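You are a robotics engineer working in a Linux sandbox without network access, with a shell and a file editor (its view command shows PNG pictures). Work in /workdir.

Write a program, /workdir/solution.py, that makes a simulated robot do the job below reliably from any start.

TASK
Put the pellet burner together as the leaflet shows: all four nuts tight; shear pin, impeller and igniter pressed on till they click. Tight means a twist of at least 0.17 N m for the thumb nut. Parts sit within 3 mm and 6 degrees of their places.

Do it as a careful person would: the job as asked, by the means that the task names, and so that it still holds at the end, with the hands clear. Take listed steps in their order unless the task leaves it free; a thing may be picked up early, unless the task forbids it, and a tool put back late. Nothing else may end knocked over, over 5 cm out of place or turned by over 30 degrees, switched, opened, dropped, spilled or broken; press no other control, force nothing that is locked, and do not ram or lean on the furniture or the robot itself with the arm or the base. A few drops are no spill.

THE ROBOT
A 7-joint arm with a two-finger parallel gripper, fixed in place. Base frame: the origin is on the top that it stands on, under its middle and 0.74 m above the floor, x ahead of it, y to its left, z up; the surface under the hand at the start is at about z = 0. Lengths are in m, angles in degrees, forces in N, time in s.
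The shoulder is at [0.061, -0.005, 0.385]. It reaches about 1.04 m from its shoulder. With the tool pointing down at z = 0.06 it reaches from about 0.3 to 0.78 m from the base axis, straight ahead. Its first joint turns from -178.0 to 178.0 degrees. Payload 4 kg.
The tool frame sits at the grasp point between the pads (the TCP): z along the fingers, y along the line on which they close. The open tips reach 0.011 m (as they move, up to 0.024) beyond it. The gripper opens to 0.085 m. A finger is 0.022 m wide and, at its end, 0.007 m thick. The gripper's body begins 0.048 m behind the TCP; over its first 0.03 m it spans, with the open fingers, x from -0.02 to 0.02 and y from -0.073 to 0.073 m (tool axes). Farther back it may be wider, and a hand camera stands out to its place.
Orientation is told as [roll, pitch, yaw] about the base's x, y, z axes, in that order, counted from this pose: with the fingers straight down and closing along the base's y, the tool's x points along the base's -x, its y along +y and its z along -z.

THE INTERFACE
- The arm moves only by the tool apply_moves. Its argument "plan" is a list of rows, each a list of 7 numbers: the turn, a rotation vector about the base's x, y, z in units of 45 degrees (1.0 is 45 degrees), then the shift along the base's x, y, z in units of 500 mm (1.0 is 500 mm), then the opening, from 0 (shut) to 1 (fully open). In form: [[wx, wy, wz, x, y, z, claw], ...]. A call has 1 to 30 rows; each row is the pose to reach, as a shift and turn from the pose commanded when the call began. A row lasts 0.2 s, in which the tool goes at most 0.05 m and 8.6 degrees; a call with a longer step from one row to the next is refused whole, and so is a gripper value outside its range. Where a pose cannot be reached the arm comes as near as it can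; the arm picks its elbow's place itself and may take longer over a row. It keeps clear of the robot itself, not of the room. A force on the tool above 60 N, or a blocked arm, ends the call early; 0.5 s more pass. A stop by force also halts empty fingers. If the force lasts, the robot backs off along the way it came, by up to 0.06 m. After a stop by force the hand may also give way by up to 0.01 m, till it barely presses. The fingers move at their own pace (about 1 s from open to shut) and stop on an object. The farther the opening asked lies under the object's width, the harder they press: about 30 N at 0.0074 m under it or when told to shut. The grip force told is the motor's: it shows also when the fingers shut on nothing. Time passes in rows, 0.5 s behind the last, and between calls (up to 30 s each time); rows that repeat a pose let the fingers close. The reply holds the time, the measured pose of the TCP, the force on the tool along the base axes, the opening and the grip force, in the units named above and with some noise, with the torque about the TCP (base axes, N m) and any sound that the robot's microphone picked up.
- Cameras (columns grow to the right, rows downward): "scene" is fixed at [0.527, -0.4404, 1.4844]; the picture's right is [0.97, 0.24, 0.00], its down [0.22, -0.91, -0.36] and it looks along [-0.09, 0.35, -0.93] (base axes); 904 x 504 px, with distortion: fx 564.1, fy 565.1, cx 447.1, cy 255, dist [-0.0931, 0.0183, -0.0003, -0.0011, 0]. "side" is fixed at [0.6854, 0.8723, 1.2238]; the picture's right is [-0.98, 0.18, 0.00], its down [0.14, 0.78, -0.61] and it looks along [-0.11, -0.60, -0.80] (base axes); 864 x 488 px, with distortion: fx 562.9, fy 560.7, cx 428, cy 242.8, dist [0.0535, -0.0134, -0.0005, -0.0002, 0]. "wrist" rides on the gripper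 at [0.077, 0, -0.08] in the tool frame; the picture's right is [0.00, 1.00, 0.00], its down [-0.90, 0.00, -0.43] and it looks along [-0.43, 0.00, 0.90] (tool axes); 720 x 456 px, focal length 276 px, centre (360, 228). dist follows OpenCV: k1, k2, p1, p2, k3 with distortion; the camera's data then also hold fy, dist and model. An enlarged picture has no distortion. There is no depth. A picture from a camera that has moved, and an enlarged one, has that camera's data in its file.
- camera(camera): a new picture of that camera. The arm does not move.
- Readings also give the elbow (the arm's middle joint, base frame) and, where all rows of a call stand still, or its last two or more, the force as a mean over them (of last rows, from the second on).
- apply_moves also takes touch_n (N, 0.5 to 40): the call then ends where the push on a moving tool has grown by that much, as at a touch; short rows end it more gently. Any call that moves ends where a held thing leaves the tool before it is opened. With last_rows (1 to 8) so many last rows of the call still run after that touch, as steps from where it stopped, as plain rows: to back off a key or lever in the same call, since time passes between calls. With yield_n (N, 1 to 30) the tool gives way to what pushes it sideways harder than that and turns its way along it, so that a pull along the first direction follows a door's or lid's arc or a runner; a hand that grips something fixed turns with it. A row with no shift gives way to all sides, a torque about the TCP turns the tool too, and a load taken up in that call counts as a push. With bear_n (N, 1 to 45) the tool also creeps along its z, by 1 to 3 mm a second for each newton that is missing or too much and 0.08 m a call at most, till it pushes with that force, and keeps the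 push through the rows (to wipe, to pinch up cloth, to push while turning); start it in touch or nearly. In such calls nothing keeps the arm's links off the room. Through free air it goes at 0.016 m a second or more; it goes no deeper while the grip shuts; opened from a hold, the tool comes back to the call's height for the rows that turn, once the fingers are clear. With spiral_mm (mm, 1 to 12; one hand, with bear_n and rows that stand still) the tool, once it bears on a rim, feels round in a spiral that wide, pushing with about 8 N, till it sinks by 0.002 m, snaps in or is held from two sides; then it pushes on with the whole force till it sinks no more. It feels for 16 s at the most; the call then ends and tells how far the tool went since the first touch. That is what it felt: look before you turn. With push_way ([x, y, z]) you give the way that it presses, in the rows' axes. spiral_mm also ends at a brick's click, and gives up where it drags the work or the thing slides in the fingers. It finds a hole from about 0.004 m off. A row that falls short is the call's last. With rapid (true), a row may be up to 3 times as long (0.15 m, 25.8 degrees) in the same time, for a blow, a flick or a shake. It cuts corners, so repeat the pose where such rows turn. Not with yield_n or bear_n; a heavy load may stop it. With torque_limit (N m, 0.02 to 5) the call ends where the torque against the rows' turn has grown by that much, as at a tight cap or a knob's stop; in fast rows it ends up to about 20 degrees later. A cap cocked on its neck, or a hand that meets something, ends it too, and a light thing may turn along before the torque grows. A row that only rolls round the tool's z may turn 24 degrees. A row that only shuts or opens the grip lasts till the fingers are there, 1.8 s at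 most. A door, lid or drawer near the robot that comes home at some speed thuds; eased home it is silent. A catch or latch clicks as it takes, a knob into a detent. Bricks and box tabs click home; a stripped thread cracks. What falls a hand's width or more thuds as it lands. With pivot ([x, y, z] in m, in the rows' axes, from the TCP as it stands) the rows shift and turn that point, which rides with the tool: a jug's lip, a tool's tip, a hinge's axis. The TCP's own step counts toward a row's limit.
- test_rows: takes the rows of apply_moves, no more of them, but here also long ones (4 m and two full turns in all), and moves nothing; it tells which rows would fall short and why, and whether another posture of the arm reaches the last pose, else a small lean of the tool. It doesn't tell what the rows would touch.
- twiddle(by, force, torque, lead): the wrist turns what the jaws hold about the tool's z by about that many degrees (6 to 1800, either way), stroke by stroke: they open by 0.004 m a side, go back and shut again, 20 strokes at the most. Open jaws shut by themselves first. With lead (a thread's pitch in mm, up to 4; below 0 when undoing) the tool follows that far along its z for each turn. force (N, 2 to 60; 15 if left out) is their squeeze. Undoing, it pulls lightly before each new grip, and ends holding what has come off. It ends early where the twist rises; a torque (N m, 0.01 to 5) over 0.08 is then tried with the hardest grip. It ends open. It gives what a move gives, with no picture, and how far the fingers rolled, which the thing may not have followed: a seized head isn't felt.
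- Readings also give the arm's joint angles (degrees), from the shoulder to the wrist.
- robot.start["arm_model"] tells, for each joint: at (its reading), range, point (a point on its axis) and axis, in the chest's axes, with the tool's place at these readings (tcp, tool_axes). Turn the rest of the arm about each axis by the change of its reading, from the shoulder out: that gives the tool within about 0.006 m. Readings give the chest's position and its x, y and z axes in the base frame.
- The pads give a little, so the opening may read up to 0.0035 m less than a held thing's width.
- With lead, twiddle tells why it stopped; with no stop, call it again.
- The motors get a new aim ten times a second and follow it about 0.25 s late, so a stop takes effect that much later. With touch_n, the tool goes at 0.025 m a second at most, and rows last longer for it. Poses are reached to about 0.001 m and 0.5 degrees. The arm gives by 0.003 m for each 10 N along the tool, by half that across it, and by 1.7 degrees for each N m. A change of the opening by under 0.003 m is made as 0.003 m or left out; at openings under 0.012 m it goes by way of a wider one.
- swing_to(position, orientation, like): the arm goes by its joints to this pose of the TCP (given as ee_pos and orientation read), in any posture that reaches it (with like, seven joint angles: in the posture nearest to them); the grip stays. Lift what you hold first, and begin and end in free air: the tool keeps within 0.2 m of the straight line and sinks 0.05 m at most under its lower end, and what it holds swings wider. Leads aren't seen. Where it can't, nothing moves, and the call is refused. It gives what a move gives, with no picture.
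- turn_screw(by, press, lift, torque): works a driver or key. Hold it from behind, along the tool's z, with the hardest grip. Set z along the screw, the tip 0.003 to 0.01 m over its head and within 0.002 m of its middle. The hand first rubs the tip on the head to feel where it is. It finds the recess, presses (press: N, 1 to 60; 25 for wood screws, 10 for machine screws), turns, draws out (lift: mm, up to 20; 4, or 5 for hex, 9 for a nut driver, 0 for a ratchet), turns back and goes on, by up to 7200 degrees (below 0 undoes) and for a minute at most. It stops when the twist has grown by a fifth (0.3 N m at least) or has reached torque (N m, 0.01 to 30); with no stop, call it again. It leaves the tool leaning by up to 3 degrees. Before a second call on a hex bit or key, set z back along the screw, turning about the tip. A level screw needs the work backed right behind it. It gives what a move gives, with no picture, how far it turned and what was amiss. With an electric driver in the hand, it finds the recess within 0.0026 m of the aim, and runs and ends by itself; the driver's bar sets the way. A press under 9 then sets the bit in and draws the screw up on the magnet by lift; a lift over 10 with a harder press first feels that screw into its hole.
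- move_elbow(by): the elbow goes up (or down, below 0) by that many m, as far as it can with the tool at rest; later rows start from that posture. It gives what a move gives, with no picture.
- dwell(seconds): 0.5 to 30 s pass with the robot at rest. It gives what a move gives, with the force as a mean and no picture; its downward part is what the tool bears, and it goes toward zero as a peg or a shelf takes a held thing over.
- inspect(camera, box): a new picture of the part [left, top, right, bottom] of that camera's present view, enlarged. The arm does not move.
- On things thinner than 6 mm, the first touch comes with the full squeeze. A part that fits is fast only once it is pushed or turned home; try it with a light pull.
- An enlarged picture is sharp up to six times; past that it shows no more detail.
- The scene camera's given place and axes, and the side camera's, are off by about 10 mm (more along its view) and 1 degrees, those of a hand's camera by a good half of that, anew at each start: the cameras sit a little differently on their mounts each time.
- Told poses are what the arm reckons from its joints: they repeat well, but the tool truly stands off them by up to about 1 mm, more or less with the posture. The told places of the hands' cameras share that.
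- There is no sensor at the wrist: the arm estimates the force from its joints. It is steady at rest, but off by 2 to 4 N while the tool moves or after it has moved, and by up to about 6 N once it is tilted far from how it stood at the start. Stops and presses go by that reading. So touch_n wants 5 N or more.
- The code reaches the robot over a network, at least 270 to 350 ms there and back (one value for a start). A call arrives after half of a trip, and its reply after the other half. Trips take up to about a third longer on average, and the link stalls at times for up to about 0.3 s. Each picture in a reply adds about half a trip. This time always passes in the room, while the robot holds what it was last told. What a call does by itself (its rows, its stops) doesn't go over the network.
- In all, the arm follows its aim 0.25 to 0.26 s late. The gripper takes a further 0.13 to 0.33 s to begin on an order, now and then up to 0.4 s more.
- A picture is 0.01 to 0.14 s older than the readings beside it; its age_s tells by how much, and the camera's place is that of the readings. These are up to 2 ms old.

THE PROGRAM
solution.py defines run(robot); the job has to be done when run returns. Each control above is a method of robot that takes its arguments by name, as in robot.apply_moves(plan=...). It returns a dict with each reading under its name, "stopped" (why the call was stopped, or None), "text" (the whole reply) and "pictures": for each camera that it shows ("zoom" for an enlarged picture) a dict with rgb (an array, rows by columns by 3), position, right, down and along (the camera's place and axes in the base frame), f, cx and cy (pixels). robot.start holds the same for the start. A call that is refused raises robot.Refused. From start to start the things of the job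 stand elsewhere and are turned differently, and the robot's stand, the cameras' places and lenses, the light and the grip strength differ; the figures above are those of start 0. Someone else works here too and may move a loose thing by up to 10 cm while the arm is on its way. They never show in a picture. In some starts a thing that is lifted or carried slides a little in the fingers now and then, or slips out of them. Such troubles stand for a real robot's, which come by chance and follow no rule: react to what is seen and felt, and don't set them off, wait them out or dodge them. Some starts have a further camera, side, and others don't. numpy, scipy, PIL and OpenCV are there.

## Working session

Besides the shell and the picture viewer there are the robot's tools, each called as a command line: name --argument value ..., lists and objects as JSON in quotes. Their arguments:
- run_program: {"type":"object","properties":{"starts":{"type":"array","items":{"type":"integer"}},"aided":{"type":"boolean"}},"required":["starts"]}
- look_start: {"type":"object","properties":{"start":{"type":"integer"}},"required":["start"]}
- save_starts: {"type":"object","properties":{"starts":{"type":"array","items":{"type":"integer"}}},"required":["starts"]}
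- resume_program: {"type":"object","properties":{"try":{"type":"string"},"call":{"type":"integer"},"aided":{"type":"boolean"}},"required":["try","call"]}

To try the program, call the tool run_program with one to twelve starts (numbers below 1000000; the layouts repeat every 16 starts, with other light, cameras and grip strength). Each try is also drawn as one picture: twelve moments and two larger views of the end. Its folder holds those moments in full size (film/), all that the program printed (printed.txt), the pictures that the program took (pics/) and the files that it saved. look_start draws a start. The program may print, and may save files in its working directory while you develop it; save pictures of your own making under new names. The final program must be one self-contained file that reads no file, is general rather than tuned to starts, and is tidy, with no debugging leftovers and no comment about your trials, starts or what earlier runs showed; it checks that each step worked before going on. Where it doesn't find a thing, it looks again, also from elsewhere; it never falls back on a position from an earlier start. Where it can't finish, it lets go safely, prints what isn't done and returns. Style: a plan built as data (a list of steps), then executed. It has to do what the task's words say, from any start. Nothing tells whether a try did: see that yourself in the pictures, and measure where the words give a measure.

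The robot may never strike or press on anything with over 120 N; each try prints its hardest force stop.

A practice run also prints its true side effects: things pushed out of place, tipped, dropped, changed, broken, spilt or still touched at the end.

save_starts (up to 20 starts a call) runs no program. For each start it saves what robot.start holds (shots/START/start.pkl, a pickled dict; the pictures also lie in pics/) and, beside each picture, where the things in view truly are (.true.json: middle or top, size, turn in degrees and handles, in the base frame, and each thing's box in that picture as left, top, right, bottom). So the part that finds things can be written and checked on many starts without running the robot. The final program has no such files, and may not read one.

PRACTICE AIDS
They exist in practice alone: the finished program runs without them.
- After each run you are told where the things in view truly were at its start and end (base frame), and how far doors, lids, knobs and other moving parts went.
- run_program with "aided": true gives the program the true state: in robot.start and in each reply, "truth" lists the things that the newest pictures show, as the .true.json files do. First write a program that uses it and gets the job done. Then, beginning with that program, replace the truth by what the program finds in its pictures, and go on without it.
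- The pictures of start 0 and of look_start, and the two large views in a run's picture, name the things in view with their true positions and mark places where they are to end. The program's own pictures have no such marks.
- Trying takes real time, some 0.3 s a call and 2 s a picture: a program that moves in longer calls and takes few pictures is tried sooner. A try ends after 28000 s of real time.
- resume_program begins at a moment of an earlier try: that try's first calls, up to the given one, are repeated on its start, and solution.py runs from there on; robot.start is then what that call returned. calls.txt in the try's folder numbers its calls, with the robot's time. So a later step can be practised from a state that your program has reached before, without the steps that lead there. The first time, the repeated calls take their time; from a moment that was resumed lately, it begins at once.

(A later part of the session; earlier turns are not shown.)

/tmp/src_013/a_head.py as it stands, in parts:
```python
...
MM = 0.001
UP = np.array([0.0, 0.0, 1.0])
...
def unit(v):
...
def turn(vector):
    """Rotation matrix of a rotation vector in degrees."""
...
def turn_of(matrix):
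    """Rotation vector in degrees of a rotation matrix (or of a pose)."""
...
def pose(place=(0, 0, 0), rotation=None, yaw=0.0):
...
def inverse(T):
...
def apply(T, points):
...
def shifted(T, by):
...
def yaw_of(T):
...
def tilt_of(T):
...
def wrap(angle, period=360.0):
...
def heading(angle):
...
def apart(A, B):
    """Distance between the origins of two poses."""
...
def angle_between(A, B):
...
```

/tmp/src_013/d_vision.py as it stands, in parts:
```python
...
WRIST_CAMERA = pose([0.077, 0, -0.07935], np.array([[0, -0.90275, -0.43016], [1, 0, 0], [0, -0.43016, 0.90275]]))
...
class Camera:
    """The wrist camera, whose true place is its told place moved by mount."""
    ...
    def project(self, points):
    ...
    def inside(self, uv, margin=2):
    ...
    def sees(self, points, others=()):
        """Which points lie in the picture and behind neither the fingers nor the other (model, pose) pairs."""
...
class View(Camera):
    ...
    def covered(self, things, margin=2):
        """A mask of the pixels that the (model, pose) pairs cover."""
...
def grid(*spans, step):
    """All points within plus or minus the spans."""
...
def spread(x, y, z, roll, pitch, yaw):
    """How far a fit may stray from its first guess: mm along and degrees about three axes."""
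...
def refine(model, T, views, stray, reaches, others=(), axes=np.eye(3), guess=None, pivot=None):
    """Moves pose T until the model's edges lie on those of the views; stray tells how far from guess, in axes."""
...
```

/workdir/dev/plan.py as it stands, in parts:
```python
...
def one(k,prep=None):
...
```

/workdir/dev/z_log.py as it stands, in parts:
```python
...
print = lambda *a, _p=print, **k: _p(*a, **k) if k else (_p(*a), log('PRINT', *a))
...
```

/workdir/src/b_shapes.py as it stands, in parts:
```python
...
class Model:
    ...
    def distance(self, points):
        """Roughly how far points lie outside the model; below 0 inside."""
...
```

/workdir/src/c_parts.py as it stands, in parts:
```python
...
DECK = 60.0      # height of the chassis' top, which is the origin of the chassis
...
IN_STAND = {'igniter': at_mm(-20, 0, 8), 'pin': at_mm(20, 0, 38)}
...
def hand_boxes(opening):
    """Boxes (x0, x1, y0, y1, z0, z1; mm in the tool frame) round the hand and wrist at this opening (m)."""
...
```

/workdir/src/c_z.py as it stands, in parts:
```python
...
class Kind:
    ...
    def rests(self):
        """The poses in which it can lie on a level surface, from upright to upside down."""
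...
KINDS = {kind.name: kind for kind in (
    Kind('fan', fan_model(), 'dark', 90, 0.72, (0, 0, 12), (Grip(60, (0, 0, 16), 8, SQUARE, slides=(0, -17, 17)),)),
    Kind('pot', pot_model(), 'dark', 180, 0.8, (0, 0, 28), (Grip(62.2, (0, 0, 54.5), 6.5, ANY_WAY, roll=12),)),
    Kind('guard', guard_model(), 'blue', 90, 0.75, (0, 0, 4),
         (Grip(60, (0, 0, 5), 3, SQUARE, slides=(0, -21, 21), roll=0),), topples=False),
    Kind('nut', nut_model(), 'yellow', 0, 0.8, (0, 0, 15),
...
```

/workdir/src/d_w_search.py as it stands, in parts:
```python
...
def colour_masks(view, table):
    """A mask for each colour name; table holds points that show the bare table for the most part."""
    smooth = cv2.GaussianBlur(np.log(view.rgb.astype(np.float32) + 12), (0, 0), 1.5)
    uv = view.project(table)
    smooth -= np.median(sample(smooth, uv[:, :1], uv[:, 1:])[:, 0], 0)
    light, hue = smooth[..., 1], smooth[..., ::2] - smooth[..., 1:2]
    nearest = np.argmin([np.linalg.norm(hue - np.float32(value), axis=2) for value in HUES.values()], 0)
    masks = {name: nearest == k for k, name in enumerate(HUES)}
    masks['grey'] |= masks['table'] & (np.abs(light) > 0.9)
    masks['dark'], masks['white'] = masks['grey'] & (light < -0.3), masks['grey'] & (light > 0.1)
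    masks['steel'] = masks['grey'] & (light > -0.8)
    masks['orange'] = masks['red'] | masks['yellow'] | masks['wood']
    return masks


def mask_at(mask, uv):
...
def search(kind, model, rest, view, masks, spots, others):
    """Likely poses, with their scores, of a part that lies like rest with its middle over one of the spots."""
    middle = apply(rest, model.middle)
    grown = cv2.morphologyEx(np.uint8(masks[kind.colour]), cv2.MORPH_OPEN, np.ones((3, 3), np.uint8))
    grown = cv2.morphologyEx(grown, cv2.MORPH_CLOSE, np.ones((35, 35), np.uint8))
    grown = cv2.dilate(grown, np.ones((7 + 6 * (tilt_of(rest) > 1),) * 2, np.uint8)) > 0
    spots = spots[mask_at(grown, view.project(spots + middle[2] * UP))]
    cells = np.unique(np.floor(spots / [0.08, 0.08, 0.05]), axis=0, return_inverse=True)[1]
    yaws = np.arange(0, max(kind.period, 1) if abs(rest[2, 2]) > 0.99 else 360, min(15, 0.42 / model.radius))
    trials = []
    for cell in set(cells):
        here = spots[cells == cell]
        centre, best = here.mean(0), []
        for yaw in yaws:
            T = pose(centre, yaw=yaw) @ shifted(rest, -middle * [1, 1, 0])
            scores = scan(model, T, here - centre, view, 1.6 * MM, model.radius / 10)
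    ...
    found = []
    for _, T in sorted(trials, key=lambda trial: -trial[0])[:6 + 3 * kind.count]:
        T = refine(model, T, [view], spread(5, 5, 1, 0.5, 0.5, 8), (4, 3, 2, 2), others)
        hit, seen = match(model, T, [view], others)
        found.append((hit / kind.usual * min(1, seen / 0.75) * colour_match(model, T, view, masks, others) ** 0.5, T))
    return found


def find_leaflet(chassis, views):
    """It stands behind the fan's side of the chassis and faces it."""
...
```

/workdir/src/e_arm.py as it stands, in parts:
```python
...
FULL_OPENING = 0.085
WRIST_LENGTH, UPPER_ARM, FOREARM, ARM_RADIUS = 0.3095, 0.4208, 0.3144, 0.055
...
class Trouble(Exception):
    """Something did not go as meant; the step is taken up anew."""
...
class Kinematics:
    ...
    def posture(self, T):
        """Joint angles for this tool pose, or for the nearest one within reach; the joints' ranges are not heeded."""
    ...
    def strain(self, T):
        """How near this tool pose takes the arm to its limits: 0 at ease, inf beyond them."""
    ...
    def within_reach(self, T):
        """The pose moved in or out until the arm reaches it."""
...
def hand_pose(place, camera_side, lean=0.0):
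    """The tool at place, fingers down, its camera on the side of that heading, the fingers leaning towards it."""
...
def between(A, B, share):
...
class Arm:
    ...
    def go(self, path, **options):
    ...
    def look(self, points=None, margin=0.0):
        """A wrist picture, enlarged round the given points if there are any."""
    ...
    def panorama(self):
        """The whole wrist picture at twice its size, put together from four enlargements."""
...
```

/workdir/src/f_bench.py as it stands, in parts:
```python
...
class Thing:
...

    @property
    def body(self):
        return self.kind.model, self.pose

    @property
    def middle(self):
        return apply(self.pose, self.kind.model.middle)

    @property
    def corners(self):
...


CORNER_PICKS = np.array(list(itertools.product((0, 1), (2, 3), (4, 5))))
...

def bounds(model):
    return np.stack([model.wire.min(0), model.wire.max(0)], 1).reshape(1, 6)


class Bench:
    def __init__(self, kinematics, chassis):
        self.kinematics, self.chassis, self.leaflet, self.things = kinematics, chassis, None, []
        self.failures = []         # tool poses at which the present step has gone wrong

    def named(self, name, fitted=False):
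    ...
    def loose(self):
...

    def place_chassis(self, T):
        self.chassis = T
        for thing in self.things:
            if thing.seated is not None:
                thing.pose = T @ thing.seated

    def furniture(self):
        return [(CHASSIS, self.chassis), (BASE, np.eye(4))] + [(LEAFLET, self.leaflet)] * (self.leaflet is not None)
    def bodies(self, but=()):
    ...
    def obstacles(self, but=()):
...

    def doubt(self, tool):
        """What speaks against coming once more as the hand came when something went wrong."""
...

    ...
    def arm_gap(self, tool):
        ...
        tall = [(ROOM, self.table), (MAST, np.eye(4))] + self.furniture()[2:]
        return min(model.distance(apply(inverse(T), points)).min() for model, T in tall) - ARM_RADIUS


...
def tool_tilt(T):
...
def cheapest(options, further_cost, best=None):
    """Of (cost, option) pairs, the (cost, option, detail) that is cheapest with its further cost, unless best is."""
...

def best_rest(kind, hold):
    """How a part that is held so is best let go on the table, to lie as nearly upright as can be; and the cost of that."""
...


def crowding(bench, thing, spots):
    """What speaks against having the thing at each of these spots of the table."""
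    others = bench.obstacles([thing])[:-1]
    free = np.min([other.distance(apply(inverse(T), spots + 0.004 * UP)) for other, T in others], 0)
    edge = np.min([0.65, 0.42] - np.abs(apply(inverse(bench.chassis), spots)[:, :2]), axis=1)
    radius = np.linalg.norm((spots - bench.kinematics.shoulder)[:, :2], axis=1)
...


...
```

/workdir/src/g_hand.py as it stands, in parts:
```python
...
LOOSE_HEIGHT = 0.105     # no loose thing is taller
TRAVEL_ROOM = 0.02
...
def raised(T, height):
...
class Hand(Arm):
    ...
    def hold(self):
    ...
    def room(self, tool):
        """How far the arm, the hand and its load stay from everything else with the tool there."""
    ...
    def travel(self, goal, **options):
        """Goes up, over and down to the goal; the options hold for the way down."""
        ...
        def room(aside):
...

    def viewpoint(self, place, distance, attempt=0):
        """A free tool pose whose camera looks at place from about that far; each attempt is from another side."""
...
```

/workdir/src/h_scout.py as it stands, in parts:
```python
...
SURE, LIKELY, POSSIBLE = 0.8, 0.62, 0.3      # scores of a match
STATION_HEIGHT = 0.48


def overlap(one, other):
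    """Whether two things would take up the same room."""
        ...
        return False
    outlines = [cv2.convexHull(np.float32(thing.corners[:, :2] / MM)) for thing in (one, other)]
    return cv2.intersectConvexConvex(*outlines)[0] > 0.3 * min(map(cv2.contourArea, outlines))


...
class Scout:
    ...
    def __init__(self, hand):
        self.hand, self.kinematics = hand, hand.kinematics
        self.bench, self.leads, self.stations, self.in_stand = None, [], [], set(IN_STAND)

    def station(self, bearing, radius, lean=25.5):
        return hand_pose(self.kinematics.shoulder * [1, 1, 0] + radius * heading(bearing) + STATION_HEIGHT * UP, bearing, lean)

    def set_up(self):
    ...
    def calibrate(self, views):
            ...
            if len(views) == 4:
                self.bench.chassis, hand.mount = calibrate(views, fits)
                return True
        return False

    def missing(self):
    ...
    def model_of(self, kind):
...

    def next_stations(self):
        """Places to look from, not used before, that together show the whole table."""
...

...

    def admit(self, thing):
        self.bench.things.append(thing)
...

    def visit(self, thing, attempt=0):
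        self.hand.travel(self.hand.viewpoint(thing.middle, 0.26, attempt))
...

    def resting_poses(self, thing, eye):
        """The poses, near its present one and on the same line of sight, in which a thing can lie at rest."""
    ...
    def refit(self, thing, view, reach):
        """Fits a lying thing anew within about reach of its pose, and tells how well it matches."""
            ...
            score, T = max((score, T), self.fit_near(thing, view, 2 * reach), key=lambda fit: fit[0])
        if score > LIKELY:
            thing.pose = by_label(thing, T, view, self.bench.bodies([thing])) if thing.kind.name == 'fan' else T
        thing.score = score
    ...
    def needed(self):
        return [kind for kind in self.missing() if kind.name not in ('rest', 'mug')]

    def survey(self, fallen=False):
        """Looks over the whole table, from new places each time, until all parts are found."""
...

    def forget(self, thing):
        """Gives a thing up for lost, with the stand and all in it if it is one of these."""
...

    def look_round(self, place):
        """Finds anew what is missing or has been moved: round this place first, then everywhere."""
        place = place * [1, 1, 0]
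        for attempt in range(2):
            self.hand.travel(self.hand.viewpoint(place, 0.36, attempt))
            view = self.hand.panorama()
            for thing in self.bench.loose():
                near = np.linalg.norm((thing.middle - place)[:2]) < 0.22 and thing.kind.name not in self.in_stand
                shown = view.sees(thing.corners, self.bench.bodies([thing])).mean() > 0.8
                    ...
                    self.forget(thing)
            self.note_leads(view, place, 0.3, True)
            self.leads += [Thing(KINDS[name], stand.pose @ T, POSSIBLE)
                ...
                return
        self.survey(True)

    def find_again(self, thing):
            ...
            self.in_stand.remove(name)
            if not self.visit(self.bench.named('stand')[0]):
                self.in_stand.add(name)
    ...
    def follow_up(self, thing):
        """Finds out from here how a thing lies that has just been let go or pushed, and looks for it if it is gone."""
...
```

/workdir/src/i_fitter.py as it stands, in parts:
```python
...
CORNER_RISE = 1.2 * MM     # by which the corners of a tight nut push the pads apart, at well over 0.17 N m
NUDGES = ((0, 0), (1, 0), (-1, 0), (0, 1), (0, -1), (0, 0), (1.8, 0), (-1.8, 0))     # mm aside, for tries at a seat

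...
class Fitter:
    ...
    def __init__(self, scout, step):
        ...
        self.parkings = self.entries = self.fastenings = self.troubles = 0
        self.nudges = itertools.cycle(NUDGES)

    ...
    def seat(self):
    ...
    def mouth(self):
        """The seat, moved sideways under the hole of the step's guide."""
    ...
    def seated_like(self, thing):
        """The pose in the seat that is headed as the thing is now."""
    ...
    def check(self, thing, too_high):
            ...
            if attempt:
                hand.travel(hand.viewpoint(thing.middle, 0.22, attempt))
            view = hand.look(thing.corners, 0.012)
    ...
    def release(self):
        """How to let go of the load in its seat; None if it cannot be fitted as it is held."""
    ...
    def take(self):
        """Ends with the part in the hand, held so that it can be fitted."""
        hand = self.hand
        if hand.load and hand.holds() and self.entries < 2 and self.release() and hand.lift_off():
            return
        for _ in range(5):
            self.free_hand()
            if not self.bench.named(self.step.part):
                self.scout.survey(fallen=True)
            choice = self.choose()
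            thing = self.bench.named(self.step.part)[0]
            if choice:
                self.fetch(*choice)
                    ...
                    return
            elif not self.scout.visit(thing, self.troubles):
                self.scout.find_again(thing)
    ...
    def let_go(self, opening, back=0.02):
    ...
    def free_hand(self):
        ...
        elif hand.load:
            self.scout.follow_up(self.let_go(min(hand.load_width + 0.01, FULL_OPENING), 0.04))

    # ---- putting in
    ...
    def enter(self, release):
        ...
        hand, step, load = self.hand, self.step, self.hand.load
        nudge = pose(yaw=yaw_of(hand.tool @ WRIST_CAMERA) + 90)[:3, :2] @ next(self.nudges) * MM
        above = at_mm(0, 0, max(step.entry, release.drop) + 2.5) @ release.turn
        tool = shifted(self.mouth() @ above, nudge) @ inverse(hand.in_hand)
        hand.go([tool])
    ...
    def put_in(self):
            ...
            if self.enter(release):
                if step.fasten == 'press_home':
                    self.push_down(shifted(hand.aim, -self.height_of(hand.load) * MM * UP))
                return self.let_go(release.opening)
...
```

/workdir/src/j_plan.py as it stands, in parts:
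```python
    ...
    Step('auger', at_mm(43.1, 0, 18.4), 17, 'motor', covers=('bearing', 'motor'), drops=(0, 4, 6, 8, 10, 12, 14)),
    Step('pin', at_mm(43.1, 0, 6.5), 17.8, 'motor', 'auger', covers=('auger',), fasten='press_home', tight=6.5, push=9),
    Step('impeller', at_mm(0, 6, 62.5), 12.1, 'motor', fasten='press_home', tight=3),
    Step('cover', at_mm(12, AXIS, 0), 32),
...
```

```bash
cd /workdir && awk '/FIT spreader/{f=1} /FIT funnel/{f=0} f' runs/019_start27/log.txt | grep -v '    \. ' | cut -c1-165 | head -60
```

```text
[981 1818s] FIT spreader snap 981
[981 1818s] choose == spreader hold (-5.4 1.0 51.8 | [-0. 35.] 170.0) w 55 cost 2.9 open 69 cpu 9
[987 1834s] refit spreader 1.15 (922.9 -150.2 -0.1 | [-0.3  0.1] -0.3) d[-0.53  1.18  0.3 ] r[-0.13  0.8   3.01] vs-truth [-2.02 -0.06 -0.11] yaw -0 tilt 0 
[992 1844s] gauge d[ 0.96 -0.17 -0.45] r[ 0.08 -0.34 -0.22] m [0.84 0.85] vs-truth [-1.62  0.35  0.43] yaw -0 tilt 0 
[997 1860s] gauge d[ 0.1  -0.01 -0.15] r[ 0.16 -0.07 -0.22] m [0.83 0.85] vs-truth [-1.64 -0.31  1.23] yaw -0 tilt 1 
[998 1860s] sight_seat d[-0.82 -1.5  -0.65] r[ 0.    0.   -0.21] mouth [0. 0.] m [0.81 0.13] 
[1002 1866s] sink by 13.5 -> 8.9 off [0.38 1.18] 
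[1005 1868s] gauge d[ 0.08 -0.09  0.14] r[ 0.17  0.08 -0.18] m [0.86 0.84] vs-truth [-1.3  -0.22  1.  ] yaw -0 tilt 4 
[1006 1868s] sight_seat d[-0.01 -0.02  0.17] r[0.   0.   0.02] mouth [0. 0.] m [0.79 0.13] 
[1010 1874s] sink by 13.7 -> 9.0 off [-0.45  1.22] 
[1013 1876s] gauge d[-0.01 -0.01  0.02] r[ 0.18 -0.01 -0.22] m [0.86 0.85] vs-truth [-1.39 -0.52  0.5 ] yaw -0 tilt 4 
[1014 1876s] sight_seat d[-0.19  0.09 -0.33] r[ 0.    0.   -0.03] mouth [0. 0.] m [0.79 0.13] 
[1017 1881s] sink by 13.1 -> 9.1 off [ 0.05 -1.21] 
[1020 1884s] gauge d[-0.01  0.    0.  ] r[ 0.19 -0.03 -0.24] m [0.87 0.85] vs-truth [-1.29 -0.06  1.37] yaw 0 tilt 4 
[1021 1884s] sight_seat d[ 0.2  -0.09  0.41] r[0.   0.   0.01] mouth [0. 0.] m [0.81 0.13] 
[1023 1887s] sink by 12.8 -> 9.3 off [-1.32  0.54] 
[1024 1888s] PRINT spreader: the spreader does not go in
[1030 1915s] gauge d[-0.17  0.09 -0.02] r[ 0.16 -0.02 -0.3 ] m [0.84 0.85] vs-truth [-1.51  0.15  1.01] yaw -0 tilt 3 
[1031 1915s] sight_seat d[ 0.4   0.32 -3.93] r[ 0.    0.   -0.86] mouth [0. 0.] m [0.92 0.08] 
[1033 1917s] gauge d[-0.    0.02 -0.  ] r[ 0.13  0.   -0.24] m [0.83 0.85] vs-truth [-1.39  0.33  1.02] yaw -0 tilt 3 
[1034 1917s] sight_seat d[ 0.86 -1.04 -0.58] r[0.  0.  1.2] mouth [0. 0.] m [0.89 0.08] 
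[1037 1922s] sink by 13.4 -> 6.3 off [-0.7   1.05] 
[1040 1925s] gauge d[-0.01  0.02 -0.02] r[ 0.16 -0.02 -0.26] m [0.87 0.84] vs-truth [-0.83  0.67  1.21] yaw 0 tilt 3 
[1041 1925s] sight_seat d[-0.31  0.08 -0.06] r[ 0.    0.   -0.23] mouth [0. 0.] m [0.86 0.09] 
[1046 1932s] sink by 16.5 -> 12.5 off [0.65 1.92] 
[1049 1934s] gauge d[0.   0.02 0.35] r[ 0.17  0.67 -0.12] m [0.82 0.85] vs-truth [-1.41  1.28  0.1 ] yaw -0 tilt 6 
[1050 1934s] sight_seat d[ 0.05 -0.18 -0.12] r[0.   0.   0.15] mouth [0. 0.] m [0.85 0.09] 
[1054 1940s] sink by 16.0 -> 13.4 off [-0.39 -1.7 ] 
[1057 1942s] gauge d[ 0.32 -0.05  0.18] r[ 0.15  0.59 -0.08] m [0.83 0.84] vs-truth [-1.11  1.    0.44] yaw -0 tilt 5 
[1058 1942s] sight_seat d[ 0.42 -0.02 -0.2 ] r[ 0.    0.   -0.08] mouth [0. 0.] m [0.88 0.09] 
[1061 1947s] sink by 15.1 -> 12.1 off [0.55 2.76] 
[1062 1948s] PRINT spreader: the spreader does not go in
[1067 1962s] sink by 28.0 -> -57.6 off [-102.39 -195.4 ] 
[1070 1965s] refit spreader 1.18 (443.6 -347.4 0.0 | [-0.6 -0.8] -120.5) d[ 0.48  0.28 -3.02] r[-0.39  1.1  -0.3 ] vs-truth [-0.08  0.72  0.02] yaw 0 tilt 0 
[1070 1965s] lay_aside  cpu 3
[1070 1965s] choose == spreader hold (0.0 0.0 49.1 | [0. 0.] -100.0) w 55 cost 0.0 open 69 
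[1076 1978s] refit spreader 1.06 (443.0 -347.4 -0.2 | [-1.  -0.3] -121.0) d[-0.56  0.03 -0.25] r[ 0.68  0.16 -0.41] vs-truth [-0.58  0.47 -0.23] yaw 0 tilt 0 
[1081 1988s] gauge d[ 0.1  -0.44  0.48] r[0.67 0.56 0.06] m [0.75 0.97] vs-truth [-1.21  0.1  -0.91] yaw -0 tilt 0 
[1086 1996s] gauge d[ 0.2   0.08 -0.06] r[-0.42  0.56 -0.14] m [0.69 0.97] vs-truth [-1.21  0.38 -0.56] yaw -0 tilt 0 
[1087 1996s] sight_seat d[-0.3   2.36  5.09] r[ 0.    0.   -0.27] mouth [0. 0.] m [0.91 0.15] 
[1089 1998s] gauge d[ 0.    0.07 -0.02] r[-0.22  0.02 -0.19] m [0.68 0.97] vs-truth [-1.36  0.76 -0.8 ] yaw -0 tilt 0 
[1090 1998s] sight_seat d[-0.11  0.11 -0.01] r[ 0.    0.   -0.25] mouth [0. 0.] m [0.94 0.15] 
[1095 2006s] sink by 13.1 -> 0.0 off [0.26 0.35] 
[1098 2009s] check sits spreader 1.10 (113.1 -17.2 5.4 | [ 0.4 -0.4] -50.3) d[ 0.53 -0.29 -0.38] r[-0.43 -0.35  0.  ] vs-truth [-1.56  0.03 -0.62] yaw 0 tilt 0 
[1123 2046s] FIT spreader snap 1123
[1124 2046s] check sits spreader 1.13 (113.1 -17.0 5.9 | [ 1.3 -0.7] -50.2) d[0.89 0.41 0.19] r[-0.89 -1.19 -0.  ] vs-truth [-1.97 -0.8  -0.05] yaw 0 tilt 0 
```

```bash
cd /workdir/dev && cat > drift.py <<'E'
from lib import *
for d in sorted(glob.glob('/workdir/runs/019_start*')):
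    S=sorted(glob.glob(d+'/snap_*.pkl'),key=lambda p:int(p.split('_')[-1][:-4]))
    if len(S)<3: continue
    C=[pickle.load(open(s,'rb'))['chassis'] for s in S]
    D=np.array([np.r_[(c-C[0])[:3,3]*1e3,wrap(yaw_of(c)-yaw_of(C[0]))] for c in C])
    print(d[-7:],'min',D.min(0).round(2),'max',D.max(0).round(2))
E
python drift.py; awk '/FIT spreader/{f=1} /FIT funnel/{f=0} f' ../runs/019_start27/log.txt | grep '    \. ' | sed -n 14,24p | cut -c1-330
```

```text
start18 min [-0.27  0.   -0.09 -0.04] max [0.27 0.43 0.46 0.05]
start19 min [-0.42 -1.03 -0.19 -0.08] max [0.22 0.6  0.28 0.09]
start20 min [-1.24 -0.19 -0.31 -0.11] max [0.26 0.76 0.47 0.07]
start22 min [-0.77 -0.7  -0.37 -0.1 ] max [0.96 0.81 0.76 0.2 ]
start23 min [-0.59 -0.1  -0.51 -0.1 ] max [0.18 0.73 0.58 0.12]
start25 min [-0.67 -0.27 -0.32 -0.23] max [0.37 0.46 0.31 0.05]
start27 min [-1.06 -1.39 -0.21 -0.09] max [0.57 1.68 0.83 0.08]
start28 min [-0.58 -0.01 -0.34 -0.03] max [0.54 0.79 0.25 0.1 ]
start29 min [-0.72 -0.41 -0.37 -0.06] max [0.45 0.58 0.65 0.08]
start30 min [-0.45 -0.41 -0.35 -0.04] max [0.3  0.57 0.36 0.06]
start31 min [-0.7  -0.7  -0.6  -0.16] max [0.38 0.85 0.3  0.06]
[999 1862s]    . apply_moves 1  p [ 544.  -158.6  125.7] F [ 0.  1. -2.] Mz 0.20 w 55.2 g 28 q [-37  58  -2  78 -32  66 139]  
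[1000 1863s]    . apply_moves 1  p [ 544.9 -158.7  125.8] F [ 2. -1. -2.] Mz 0.29 w 55.2 g 28 q [-37  58  -2  78 -32  66 138]  
[1001 1864s]    . apply_moves 1  p [ 544.4 -158.8  125.7] F [ 2. -1. -2.] Mz 0.28 w 55.2 g 27 q [-37  58  -2  78 -32  66 138]  
[1002 1866s]    . apply_moves 5 {'touch_n': 6.0} p [ 544.6 -157.7  123.6] F [ 3.  2. -2.] Mz 0.26 w 55.2 g 27 q [-37  59  -2  78 -32  66 139] STOP stopped in row 3: touch
[1003 1867s]    . apply_moves 1  p [ 544.3 -159.4  131.7] F [ 0.  1. -2.] Mz 0.03 w 55.2 g 27 q [-37  58  -2  78 -31  67 138]  
[1004 1868s]    . apply_moves 1 {'touch_n': 9.0} p [ 544.6 -159.2  132. ] F [ 1.  1. -2.] Mz 0.16 w 55.2 g 28 q [-37  58  -2  78 -31  67 138]  
[1007 1870s]    . apply_moves 1  p [ 544.9 -158.5  126.3] F [ 1.  1. -3.] Mz 0.15 w 55.2 g 27 q [-37  58  -2  78 -31  67 138]  
[1008 1871s]    . apply_moves 1  p [ 544.8 -158.5  126.4] F [ 2.  1. -3.] Mz 0.16 w 55.2 g 27 q [-37  58  -2  78 -31  67 138]  
[1009 1872s]    . apply_moves 1  p [ 544.7 -157.4  126.4] F [ 1.  1. -2.] Mz 0.22 w 55.2 g 27 q [-37  58  -2  78 -31  67 138]  
[1010 1874s]    . apply_moves 5 {'touch_n': 6.0} p [ 544.7 -157.5  124.2] F [2. 1. 1.] Mz 0.16 w 55.2 g 27 q [-37  59  -2  78 -31  67 138] STOP stopped in row 4: touch
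[1011 1875s]    . apply_moves 1  p [ 544.6 -157.1  131.1] F [ 2.  1. -2.] Mz 0.13 w 55.2 g 27 q [-37  58  -2  78 -31  67 137]  
```

```bash
cd /workdir && cp -r src src_019 && dev/ed.sh <<'E'
# glare
sub('src/d_w_search.py', """    \"\"\"A mask for each colour name; table holds points that show the bare table for the most part.\"\"\"""",
"""    \"\"\"A mask for each colour name, in which glare counts too; table holds points that mostly show the bare table.\"\"\"""")
sub('src/d_w_search.py', """    masks['orange'] = masks['red'] | masks['yellow'] | masks['wood']
    return masks
""", """    masks['orange'] = masks['red'] | masks['yellow'] | masks['wood']
    glare = cv2.dilate(np.uint8(view.rgb[..., :2].min(2) > 245), np.ones((3, 3), np.uint8)) > 0
    return {name: mask | glare for name, mask in masks.items()}
""")
sub('src/d_w_search.py', """        T = refine(model, T, [view], spread(5, 5, 1, 0.5, 0.5, 8), (4, 3, 2, 2), others)
""", """        perched = apply(T, model.wire)[:, 2].min() > DECK * MM / 2
        T = refine(model, T, [view], spread(5, 5, *((4, 4, 4) if perched else (1, 0.5, 0.5)), 8), (4, 3, 2, 2), others)
""")
# bench
sub('src/f_bench.py', """        self.kinematics, self.chassis, self.leaflet, self.things = kinematics, chassis, None, []
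""", """        self.kinematics, self.leaflet, self.things = kinematics, None, []
        self.chassis = self.surveyed = chassis     # as last seen from close by, and as seen from all round
""")
sub('src/f_bench.py', """    def place_chassis(self, T):
        self.chassis = T
        for thing in self.things:
            if thing.seated is not None:
                thing.pose = T @ thing.seated
""", """    def place_chassis(self, T):
        \"\"\"Takes a new sighting of the chassis, unless it is farther off than the arm ever errs.\"\"\"
        if np.all(abs((T - self.surveyed)[:3, 3]) < np.array([3, 3, 1.7]) * MM) and angle_between(T, self.surveyed) < 0.5:
            self.chassis = T
            for thing in self.fitted():
                thing.pose = T @ thing.seated
""")
sub('src/f_bench.py', """    def place_chassis(self, T):""", """    def fitted(self):
        return [thing for thing in self.things if thing.seated is not None]

    def place_chassis(self, T):""")
sub('src/f_bench.py', """    def doubt(self, tool):""", """    def open_spots(self, step):
        \"\"\"Points just over the table where a thing could lie.\"\"\"
        spots = self.spots(step) + 0.015 * UP
        return spots[distance(spots, self.furniture()) > 0.015]

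    def perches(self, height):
        \"\"\"Places at that height over the chassis where a thing could lie on it or on what is fitted to it.\"\"\"
        spots = apply(self.chassis, grid(0.18, 0.097, 0, step=0.004) + height * UP)
        return spots[distance(spots, self.furniture() + [thing.body for thing in self.fitted()]) < 0.016]

    def doubt(self, tool):""")
sub('src/f_bench.py', """def bounds(model):""", """def distance(points, bodies):
    \"\"\"Roughly how far each point lies from the nearest of the (model, pose) pairs.\"\"\"
    return np.min([model.distance(apply(inverse(T), points)) for model, T in bodies], 0)


def bounds(model):""")
sub('src/f_bench.py', """        return min(model.distance(apply(inverse(T), points)).min() for model, T in tall) - ARM_RADIUS""",
"""        return distance(points, tall).min() - ARM_RADIUS""")
sub('src/f_bench.py', """    others = bench.obstacles([thing])[:-1]
    free = np.min([other.distance(apply(inverse(T), spots + 0.004 * UP)) for other, T in others], 0)
""", """    free = distance(spots + 0.004 * UP, bench.obstacles([thing])[:-1])
""")
sub('src/f_bench.py', """    @property
    def corners(self):
        return apply(self.pose, self.kind.model.wire)
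""", """    @property
    def corners(self):
        return apply(self.pose, self.kind.model.wire)

    @property
    def stands(self):
        \"\"\"Whether it is the right way up on the table or on its wooden rest.\"\"\"
        return (self.kind.rolls or tilt_of(self.pose) < 8) and self.corners[:, 2].min() < 0.02
""")
# viewpoint
cut('src/g_hand.py', "    def viewpoint(self", None, '''    def viewpoint(self, place, distance, points, attempt=0):
        """A free tool pose whose camera looks at place from about that far and sees as many of the points as can be.
        The first attempt looks straight down, the others at a slant and from other sides."""
        options, bearing = [], self.kinematics.bearing(place)
        best_side, best_lean = ((0, 25.5), (60, 0), (-60, 0), (0, -15))[attempt % 4]
        for side, lean, extra in itertools.product(range(-90, 91, 30), (40, 25.5, 12, 0, -15, -30), (0, 0.06, 0.13)):
            T = hand_pose([0, 0, 0], bearing + side, lean)
            camera = T @ WRIST_CAMERA
            wanted = shifted(T, place - (distance + extra) * camera[:3, 2] - camera[:3, 3])
            T = self.kinematics.within_reach(raised(wanted, LOOSE_HEIGHT + 0.03))
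            cost = abs(side - best_side) / 90 + abs(lean - best_lean) / 30 + (extra + apart(T, wanted)) / 0.05
            options.append((cost + self.kinematics.strain(T) + self.bench.doubt(T), T))

        def hidden(T):
            seen = Camera(T @ WRIST_CAMERA, self.mount, self.width).sees(points[::len(points) // 150 + 1], self.bench.furniture())
            return 8 * (1 - seen.mean()) if self.room(T) >= TRAVEL_ROOM else np.inf, None

        best = cheapest(options, hidden)
        if best is None:
            raise Trouble('there is nowhere to look from')
        return best[1]
''')
sub('src/i_fitter.py', "hand.travel(hand.viewpoint(thing.middle, 0.22, attempt))", "hand.travel(hand.viewpoint(thing.middle, 0.22, thing.corners, attempt))")
sub('src/i_fitter.py', """NUDGES = ((0, 0), (1, 0), (-1, 0), (0, 1), (0, -1), (0, 0), (1.8, 0), (-1.8, 0))     # mm aside, for tries at a seat""",
"""NUDGES = (0, 0.8, 0.8, 0.8, 0, 1.2, 1.2, 1.7)      # mm aside, each time another way, for tries at a seat""")
sub('src/i_fitter.py', """        self.nudges = itertools.cycle(NUDGES)""", """        self.nudges = (by * MM * heading(137.5 * k) for k, by in enumerate(itertools.cycle(NUDGES)))""")
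sub('src/i_fitter.py', """        nudge = pose(yaw=yaw_of(hand.tool @ WRIST_CAMERA) + 90)[:3, :2] @ next(self.nudges) * MM
""", "")
sub('src/i_fitter.py', "shifted(self.mouth() @ above, nudge)", "shifted(self.mouth() @ above, next(self.nudges))")
sub('src/i_fitter.py', """        hand = self.hand
        hand.go([hover, between(hover, tool, 0.25)])
""", """        hand = self.hand
        self.scout.handled.add(self.step.part)
        hand.go([hover, between(hover, tool, 0.25)])
""")
sub('src/i_fitter.py', """            if not self.bench.named(self.step.part):
                self.scout.survey(fallen=True)
""", """            if not self.bench.named(self.step.part):
                self.scout.survey()
            if not self.bench.named(self.step.part):
                raise Trouble(f'the {self.step.part} is not found')
""")
sub('src/i_fitter.py', "elif not self.scout.visit(thing, self.troubles):", "elif not self.scout.visit([thing], self.troubles):")
sub('src/i_fitter.py', """            self.scout.follow_up(self.let_go(min(hand.load_width + 0.01, FULL_OPENING), 0.04))
""", """            thing = self.let_go(min(hand.load_width + 0.01, FULL_OPENING), 0.04)
            if np.linalg.norm((thing.pose - self.seat())[:2, 3]) < 0.02:
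                self.scout.leads.append(Thing(thing.kind, self.seated_like(thing), POSSIBLE))
            self.scout.follow_up(thing)
""")
# scout
sub('src/h_scout.py', """STATION_HEIGHT = 0.48
""", """SCENERY = ('rest', 'mug')                    # things that only have to be kept clear of
""")
sub('src/h_scout.py', """    outlines = [cv2""", """    if other.seated is not None:
        return (distance(0.4 * one.middle + 0.6 * one.corners, [other.body]) < 0).mean() > 0.25
    outlines = [cv2""")
sub('src/h_scout.py', """        self.bench, self.leads, self.stations, self.in_stand = None, [], [], set(IN_STAND)

    def station(self, bearing, radius, lean=25.5):
        return hand_pose(self.kinematics.shoulder * [1, 1, 0] + radius * heading(bearing) + STATION_HEIGHT * UP, bearing, lean)
""", """        self.bench, self.leads, self.stations = None, [], []
        self.in_stand, self.handled = set(IN_STAND), set()

    def station(self, bearing, radius, lean, height=0.48):
        return hand_pose(self.kinematics.shoulder * [1, 1, 0] + radius * heading(bearing) + height * UP, bearing, lean)
""")
sub('src/h_scout.py', """                self.bench.chassis, hand.mount = calibrate(views, fits)
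""", """                chassis, hand.mount = calibrate(views, fits)
                self.bench = hand.bench = Bench(self.kinematics, chassis)
""")
cut('src/h_scout.py', "    def next_stations(self)", "    def admit(self", '''    def shown_from(self, T, spots):
        camera = Camera(T @ WRIST_CAMERA, self.hand.mount, FULL_OPENING)
        near = np.linalg.norm((spots - camera.eye)[:, :2], axis=1) < 0.42
        return near & camera.inside(camera.project(spots), 25) & camera.sees(spots, self.bench.furniture())

    def next_stations(self):
        """Places to look from, not used lately, that together show the whole table and above all what was seen least."""
        spots, options = self.bench.open_spots(0.04), []
        slants = [(25.5, 0.48), (10, 0.48)] + [(10, 0.34), (-10, 0.34), (-25, 0.25)] * bool(self.stations)
        for bearing, radius, slant in itertools.product(range(-120, 121, 10), (0.3, 0.42, 0.55), slants):
            T = self.station(bearing, radius, *slant)
            fresh = all(apart(T, used) > 0.1 for used in self.stations[-10:])
            at_ease = np.isfinite(self.kinematics.strain(T)) and self.kinematics.posture(T)[1] > -12
            if fresh and at_ease and self.hand.room(T) >= TRAVEL_ROOM:
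                options.append((T, self.shown_from(T, spots)))
        chosen, worth = [], 0.4 ** sum((self.shown_from(T, spots) for T in self.stations[-10:]), np.zeros(len(spots)))
        least = worth.sum() / 60
        while options and len(chosen) < 5:
            T, shown = max(options, key=lambda option: worth[option[1]].sum())
            if worth[shown].sum() < least:
                break
            chosen.append(T)
            worth[shown] = 0
        self.stations += chosen
        return sorted(chosen, key=lambda T: self.kinematics.bearing(T[:3, 3]))

    def note_leads(self, view, centre, reach, anyhow=False):
        """Notes where in the view, within reach of centre, each missing thing may lie.  One that has been handled may
        have fallen, and is also looked for on its side and on the chassis; with anyhow, all are."""
        bench, others = self.bench, self.bench.bodies()
        table = bench.spots(0.004)
        table = table[view.inside(view.project(table), 5)]
        table = table[~mask_at(view.covered(others + [view.fingers]), view.project(table + 0.015 * UP))]
        if len(table) < 100:
            return
        masks = colour_masks(view, table[::len(table) // 500 + 1])
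        for kind in self.missing():
            spots, fallen = [table], anyhow or kind.name in self.handled
            for perches in map(bench.perches, (0, 0.012, 0.025, 0.04, 0.055) if fallen and kind.grips else ()):
                spots.append(perches[view.sees(perches + 0.008 * UP, others)])
            spots = np.vstack(spots)
            spots = spots[np.linalg.norm((spots - centre)[:, :2], axis=1) < reach]
            for rest in [shifted(kind.rests[0], 3 * MM * UP)] if kind.rolls else kind.rests if fallen else kind.rests[:1]:
                found = search(kind, self.model_of(kind), rest, view, masks, spots, others)
                self.leads += [Thing(kind, T, score - tilt_of(rest) / 2000) for score, T in found if score > POSSIBLE]

    def follow_leads(self):
        """Takes the best leads for true; a doubtful one only after a closer look, an unusual one after two."""
        leads, self.leads, refuted = sorted(self.leads, key=lambda lead: -lead.score), [], []
        for lead in leads:
            doubts = [other for other in refuted if other.kind is lead.kind]
            if lead.kind not in self.missing() or any(overlap(lead, other) for other in self.bench.things + doubts):
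                continue
            if lead.stands and lead.score >= (LIKELY if lead.kind.name in SCENERY else SURE):
                self.admit(lead)
            elif len(doubts) < 4 and lead.kind.name not in SCENERY:
                rivals = [other for other in leads if other.kind is lead.kind and overlap(lead, other)]
                rivals = {(round(tilt_of(other.pose) / 20), round(other.middle[2] / 0.02)): other for other in rivals[::-1]}
                thing = self.visit([lead, *(other for other in rivals.values() if other is not lead)])
                if thing and (thing.stands or self.visit([thing], 1)):
                    self.admit(thing)
                else:
                    refuted.append(lead)

''')
cut('src/h_scout.py', "    def visit(self", "    def resting_poses(self", '''    def visit(self, guesses, attempt=0):
        """Has a close look at a place; gives the one of these things that is there, if any is."""
        self.hand.travel(self.hand.viewpoint(guesses[0].middle, 0.26, guesses[0].corners, attempt))
        view = self.hand.look(guesses[0].corners, 0.02)
        best = max(guesses, key=lambda thing: self.refit(thing, view, 8 * MM))
        return best if best.score > LIKELY else None

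''')
sub('src/h_scout.py', """        if score > LIKELY:
            thing.pose = by_label""", """        if not thing.kind.period:
            T = T @ pose(yaw=turn_of(inverse(T) @ thing.pose)[2])
        if score > LIKELY:
            thing.pose = by_label""")
sub('src/h_scout.py', "if kind.name not in ('rest', 'mug')]", "if kind.name not in SCENERY]")
cut('src/h_scout.py', "    def survey(self", "    def forget(self", '''    def survey(self):
        """Looks over the whole table, from new places each time, until all parts are found or it has done so thrice."""
        for attempt in range(3):
            views = []
            for T in self.next_stations():
                with contextlib.suppress(Trouble):
                    self.hand.travel(T)
                    views.append(self.hand.panorama())
            if self.bench.leaflet is None and views:
                self.bench.leaflet = find_leaflet(self.bench.chassis, views)
            while views:
                self.note_leads(views[-1], views.pop().eye, 0.55, anyhow=attempt == 2)
            self.follow_leads()
            if not self.needed():
                return

''')
cut('src/h_scout.py', "    def look_round(self", "            view = self.hand.panorama()\n            for thing in self.bench.loose()", '''    def look_round(self, place):
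        """Finds anew what is missing or has been moved: round this place first, then everywhere."""
        place, spots = place * [1, 1, 0], self.bench.open_spots(0.02)
        spots = unseen = np.vstack([place, spots[np.linalg.norm(spots - place, axis=1) < 0.15]])
        for attempt in range(3):
            self.hand.travel(self.hand.viewpoint(place, 0.36, unseen if len(unseen) > 3 else spots, attempt))
''')
sub('src/h_scout.py', """            view = self.hand.panorama()
            for thing in self.bench.loose()""", """            view = self.hand.panorama()
            unseen = unseen[~view.sees(unseen, self.bench.furniture())]
            for thing in self.bench.loose()""")
sub('src/h_scout.py', "self.note_leads(view, place, 0.3, True)", "self.note_leads(view, place, 0.3)")
sub('src/h_scout.py', "        self.survey(True)\n", "        self.survey()\n")
sub('src/h_scout.py', "if not self.visit(self.bench.named('stand')[0]):", "if not self.visit(self.bench.named('stand')):")
E
cat dev/plan.py; grep -n "distance" src/g_hand.py src/f_bench.py src/i_fitter.py src/h_scout.py | cut -c1-150
```

```text
from lib import *
from det import NAMES
NAMES=dict(NAMES,**{'igniter rod':'igniter','shear pin':'pin'})
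CAL=pickle.load(open('/workdir/dev/cal.pkl','rb')); DET={r[0]:r for r in pickle.load(open('/workdir/dev/det.pkl','rb'))}
class FakeHand: pass
def world(k):
    st=pickle.load(open(f'/workdir/shots/{k}/start.pkl','rb'))
    kin=Kinematics(st); b=Bench(kin,CAL[k][0])
    b.leaflet=DET[k][1] if k in DET else b.chassis@at_mm(0,220,-60)
    for t in truth(k):
        if t['name'] not in NAMES: continue
        K=KINDS[NAMES[t['name']]]; T=pose(yaw=t['yaw']); T=shifted(T,t['centre']-apply(T,K.model.middle))
        if K.name not in('auger','pin','igniter'): T[2,3]=0
        if any(o.kind is K and apart(o.pose,T)<0.01 for o in b.things): continue
        b.things.append(Thing(K,T))
    ig=b.named('igniter')[0].pose
    b.things.append(Thing(KINDS['stand'],ig@inverse(IN_STAND['igniter'])))
    if k in DET:
        c=[(s,T) for s,n,T,v in DET[k][2] if n=='rest']
        if c: b.things.append(Thing(KINDS['rest'],max(c,key=lambda x:x[0])[1]))
    b.things.append(Thing(KINDS['mug'],b.chassis@at_mm(-525,350,-60)))
    h=FakeHand(); h.bench=b; h.kinematics=kin; h.hand=h
    return b,h
def desc(h): 
    return f"t{tool_tilt(h.tool):.0f}"+("P" if abs(h.width-0.026)<1e-4 else "")+(f"r{angle_between(h.tool,h.coming):.0f}" if angle_between(h.tool,h.coming)>1 else '')
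def do(b,f):
    s=''; step=f.step
    for _ in range(5):
        c=f.choose()
        if c is None:
            th=b.named(step.part)[0]
            try: tool,shift=best_push(b,th)
            except Trouble: return s+'NONE',None
            th.pose=shifted(th.pose,shift-0.006*unit(shift)); s+='PUSH>'; continue
        th,h,op=c
        c,rel=f.release_for(th,h,{})
        s+=desc(h)+(f"o{(op-h.width)*500:.0f}" if op-h.width<0.013 else '')
        if rel: 
            th.pose=f.seat()@rel.turn
            if step.part=='nut':
                th.pose=shifted(th.pose,6*MM*UP)
                try: st=best_stroke(b,th); s+=f"s{15*(len(st)-1)}l{tool_tilt(st[0]):.0f}"
                except Trouble: s+='NOSTROKE'
                th.pose=shifted(th.pose,-6*MM*UP)
            th.seated=inverse(b.chassis)@th.pose
            return s+(f"d{rel.drop}" if rel.drop else '')+(f"c{c:.0f}" if c>1.5 else ''),th
        _,rest,stays=best_rest(th.kind,h); th.pose=pose(th.middle*[1,1,0])@rest
        th.pose,_=parking_place(b,th,h,rest,f.fitting_holds(th) if stays else []); s+=f'>PARK{tilt_of(rest):.0f}>'; f.parkings+=1
        if not stays:
            r=min(th.kind.rests,key=lambda r:abs(tilt_of(r)-tilt_of(th.pose))); ax=unit(np.cross(UP,th.pose[:3,2]))
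            T=turned(th.pose,ax*(tilt_of(r)-tilt_of(th.pose)),th.middle); th.pose=T; th.pose=shifted(T,-th.corners[:,2].min()*UP)
    return s+'LOOP',None
def one(k,prep=None):
    b,h=world(k); out=[]; t0=time.time()
    for step in PLAN:
        f=Fitter(h,step)
        if not b.named(step.part): continue
        if prep: prep(b,step)
        s,th=do(b,f)
        if th is None and b.named(step.part):
            th=b.named(step.part)[0]; th.pose=f.seat(); th.seated=inverse(b.chassis)@th.pose
        out.append(step.part[:3]+':'+s)
    return f"{k} {time.time()-t0:.0f}s "+' '.join(out)
if __name__=='__main__':
    from multiprocessing import Pool
    for r in Pool(2).imap(one,list(map(int,sys.argv[1:])) or range(16)): print(r,flush=True)
src/g_hand.py:107:    def viewpoint(self, place, distance, points, attempt=0):
src/g_hand.py:115:            wanted = shifted(T, place - (distance + extra) * camera[:3, 2] - camera[:3, 3])
src/f_bench.py:32:    """The least distance, up to most, from boxes (rows of x0, x1, y0, y1, z0, z1 in frame) to (model, pose) pairs."""
src/f_bench.py:41:        most = min(most, model.distance(apply(inverse(M), corners)).min())
src/f_bench.py:50:def distance(points, bodies):
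src/f_bench.py:52:    return np.min([model.distance(apply(inverse(T), points)) for model, T in bodies], 0)
src/f_bench.py:103:        return spots[distance(spots, self.furniture()) > 0.015]
src/f_bench.py:108:        return spots[distance(spots, self.furniture() + [thing.body for thing in self.fitted()]) < 0.016]
src/f_bench.py:122:        return distance(points, tall).min() - ARM_RADIUS
src/f_bench.py:182:def backed(tool, distance):
src/f_bench.py:183:    return shifted(tool, -distance * tool[:3, 2])
src/f_bench.py:256:    free = distance(spots + 0.004 * UP, bench.obstacles([thing])[:-1])
src/f_bench.py:313:        coming = min(bench.hand_gap(backed(tool, distance), 0) for distance in (0, 0.02, 0.04, 0.08))
src/h_scout.py:14:        return (distance(0.4 * one.middle + 0.6 * one.corners, [other.body]) < 0).mean() > 0.25
src/h_scout.py:184:            on_chassis = CHASSIS.distance((apply(inverse(self.bench.chassis), thing.middle) * [1, 1, 0])[None])[0] <= MM
```

```bash
cd /workdir && sed -i 's/^def distance(points, bodies)/def clearance(points, bodies)/; s/\[distance(spots, self.furn/[clearance(spots, self.furn/; s/return distance(points, tall)/return clearance(points, tall)/; s/free = distance(spots/free = clearance(spots/' src/f_bench.py && sed -i 's/return (distance(0.4/return (clearance(0.4/' src/h_scout.py && dev/ed.sh <<'E'
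cut('src/f_bench.py', "def best_rest(kind, hold)", "def crowding(", '''def falls_back(kind, T, tip):
    """Whether a part that is tipped by this rotation vector from lying like T would fall back when it is let go."""
    for share in (0.5, 1):
        points = (kind.model.wire - np.array(kind.balance) * MM) @ (turn(share * tip) @ T[:3, :3]).T
        foot = points[points[:, 2].argmin()]
        if foot @ unit(np.cross(tip, UP)) < -0.2 * foot[2]:
            return False
    return True


def best_rest(kind, hold):
    """How a part that is held so is best let go on the table, to lie as nearly upright as can be: the cost, the pose
    and whether it will stay in that pose."""
    hand = apply(hold.tool, (hand_boxes(hold.width + 0.01) * MM)[:, CORNER_PICKS].reshape(-1, 3))
    options = []
    for rest in kind.rests:
        lying = min((rest @ alike for alike in kind.alike), key=lambda T: tool_tilt(T @ hold.tool))
        short = max(0.0, tool_tilt(lying @ hold.tool) - 50)
        tip = short * unit(np.cross(UP, (lying @ hold.tool)[:3, 2]))
        T = pose(rotation=turn(tip)) @ lying
        T = shifted(T, -apply(T, kind.model.middle) * [1, 1, 0] - apply(T, kind.model.wire)[:, 2].min() * UP)
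        fall = max(0.0, 1.0 - apply(T, hand)[:, 2].min() / MM)
        if fall < 8 and (short < 3 or (short < 45 and falls_back(kind, lying, tip))):
            cost = tilt_of(rest) / 5 + tool_tilt(T @ hold.tool) / 12 + short / 4 + fall
            options.append((cost, shifted(T, fall * MM * UP), short + fall < 1))
    return min(options, key=lambda option: option[0], default=(np.inf, None, False))


''')
sub('src/j_plan.py', "fasten='press_home', tight=6.5, push=9)", "fasten='press_home', tight=6.5,\n         drops=(0, 6, 10), push=9)")
sub('src/i_fitter.py', "if step.fasten == 'press_home':\n                    self.push_down", "if step.fasten == 'press_home' and not release.drop:\n                    self.push_down")
E
cd dev && python - <<'E'
from lib import *
for k in KINDS.values():
    if k.grips: print(k.name,[round(tilt_of(r)) for r in k.rests])
E
timeout 550 python fallen.py 3 2 pin impeller 2>&1 | cut -c1-150
```

```text
fan [0, 90, 180]
pot [0, 44, 44, 50, 50, 44, 56, 56, 90, 90, 90, 180]
guard [0]
nut [0, 65, 90, 180]
bearing [0, 90, 90, 180]
motor [0, 91, 90, 114, 111, 114, 114, 134, 137, 144, 146, 145]
auger [0, 30, 30, 60, 60, 90]
impeller [0, 142, 147, 147, 180]
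pin [90, 180]
igniter [85, 180]
cover [0, 90, 90, 90, 90, 175]
spreader [0, 60, 97, 180]
funnel [0, 64, 180]
pin       rest 0  90 k  7 seed 511 free 18  10s t50d10c5
pin       rest 0  90 k 12 seed 950 free 20  13s t50d10c6
pin       rest 0  90 k  0 seed 144 free 13 101s PUSH>t100>PARK90>t90>PARK90>t90>PARK90>t90>PARK90>LOOP
pin       rest 1 180 k 13 seed 948 free 11  19s t180r6>PARK180>t160>PARK110>t50d10c3
pin       rest 1 180 k  3 seed 311 free 16  19s t160>PARK110>t50d10c3
pin       rest 1 180 k 13 seed 423 free 20  14s t160>PARK110>t50d10c6
impeller  rest 1 142 k  4 seed 827 free 20   7s t160o5>PARK142>t140>PARK142>t140>PARK142>t140>PARK142>t140>PARK142>LOOP
impeller  rest 1 142 k  4 seed 409 free 17   6s t130>PARK142>t140>PARK142>t140>PARK142>t140>PARK142>t140>PARK142>LOOP
impeller  rest 1 142 k 10 seed 549 free 20   6s NONE
impeller  rest 2 147 k  1 seed 27 free 20   6s t140>PARK142>t140>PARK142>t140>PARK142>t140>PARK142>t140>PARK142>LOOP
impeller  rest 2 147 k 13 seed 753 free 19   6s t140>PARK142>t140>PARK142>t140>PARK142>t140>PARK142>t140>PARK142>LOOP
impeller  rest 2 147 k 13 seed 538 free 20   7s t150>PARK142>t140>PARK142>t140>PARK142>t140>PARK142>t140>PARK142>LOOP
impeller  rest 3 147 k 13 seed 329 free 20   6s t140>PARK142>t140>PARK142>t140>PARK142>t140>PARK142>t140>PARK142>LOOP
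impeller  rest 3 147 k  7 seed 788 free 20   6s t140>PARK142>t140>PARK142>t140>PARK142>t140>PARK142>t140>PARK142>LOOP
impeller  rest 3 147 k  1 seed 303 free 20   7s t160>PARK142>t140>PARK142>t140>PARK142>t140>PARK142>t140>PARK142>LOOP
impeller  rest 4 180 k  1 seed 453 free 20   9s t160>PARK142>t140>PARK142>t140>PARK142>t140>PARK142>t140>PARK142>LOOP
impeller  rest 4 180 k 15 seed 134 free 20   8s t150>PARK142>t140>PARK142>t140>PARK142>t140>PARK142>t140>PARK142>LOOP
impeller  rest 4 180 k  6 seed 403 free 20   8s t170>PARK142>t150>PARK142>t150>PARK142>t150>PARK142>t150>PARK142>LOOP
```

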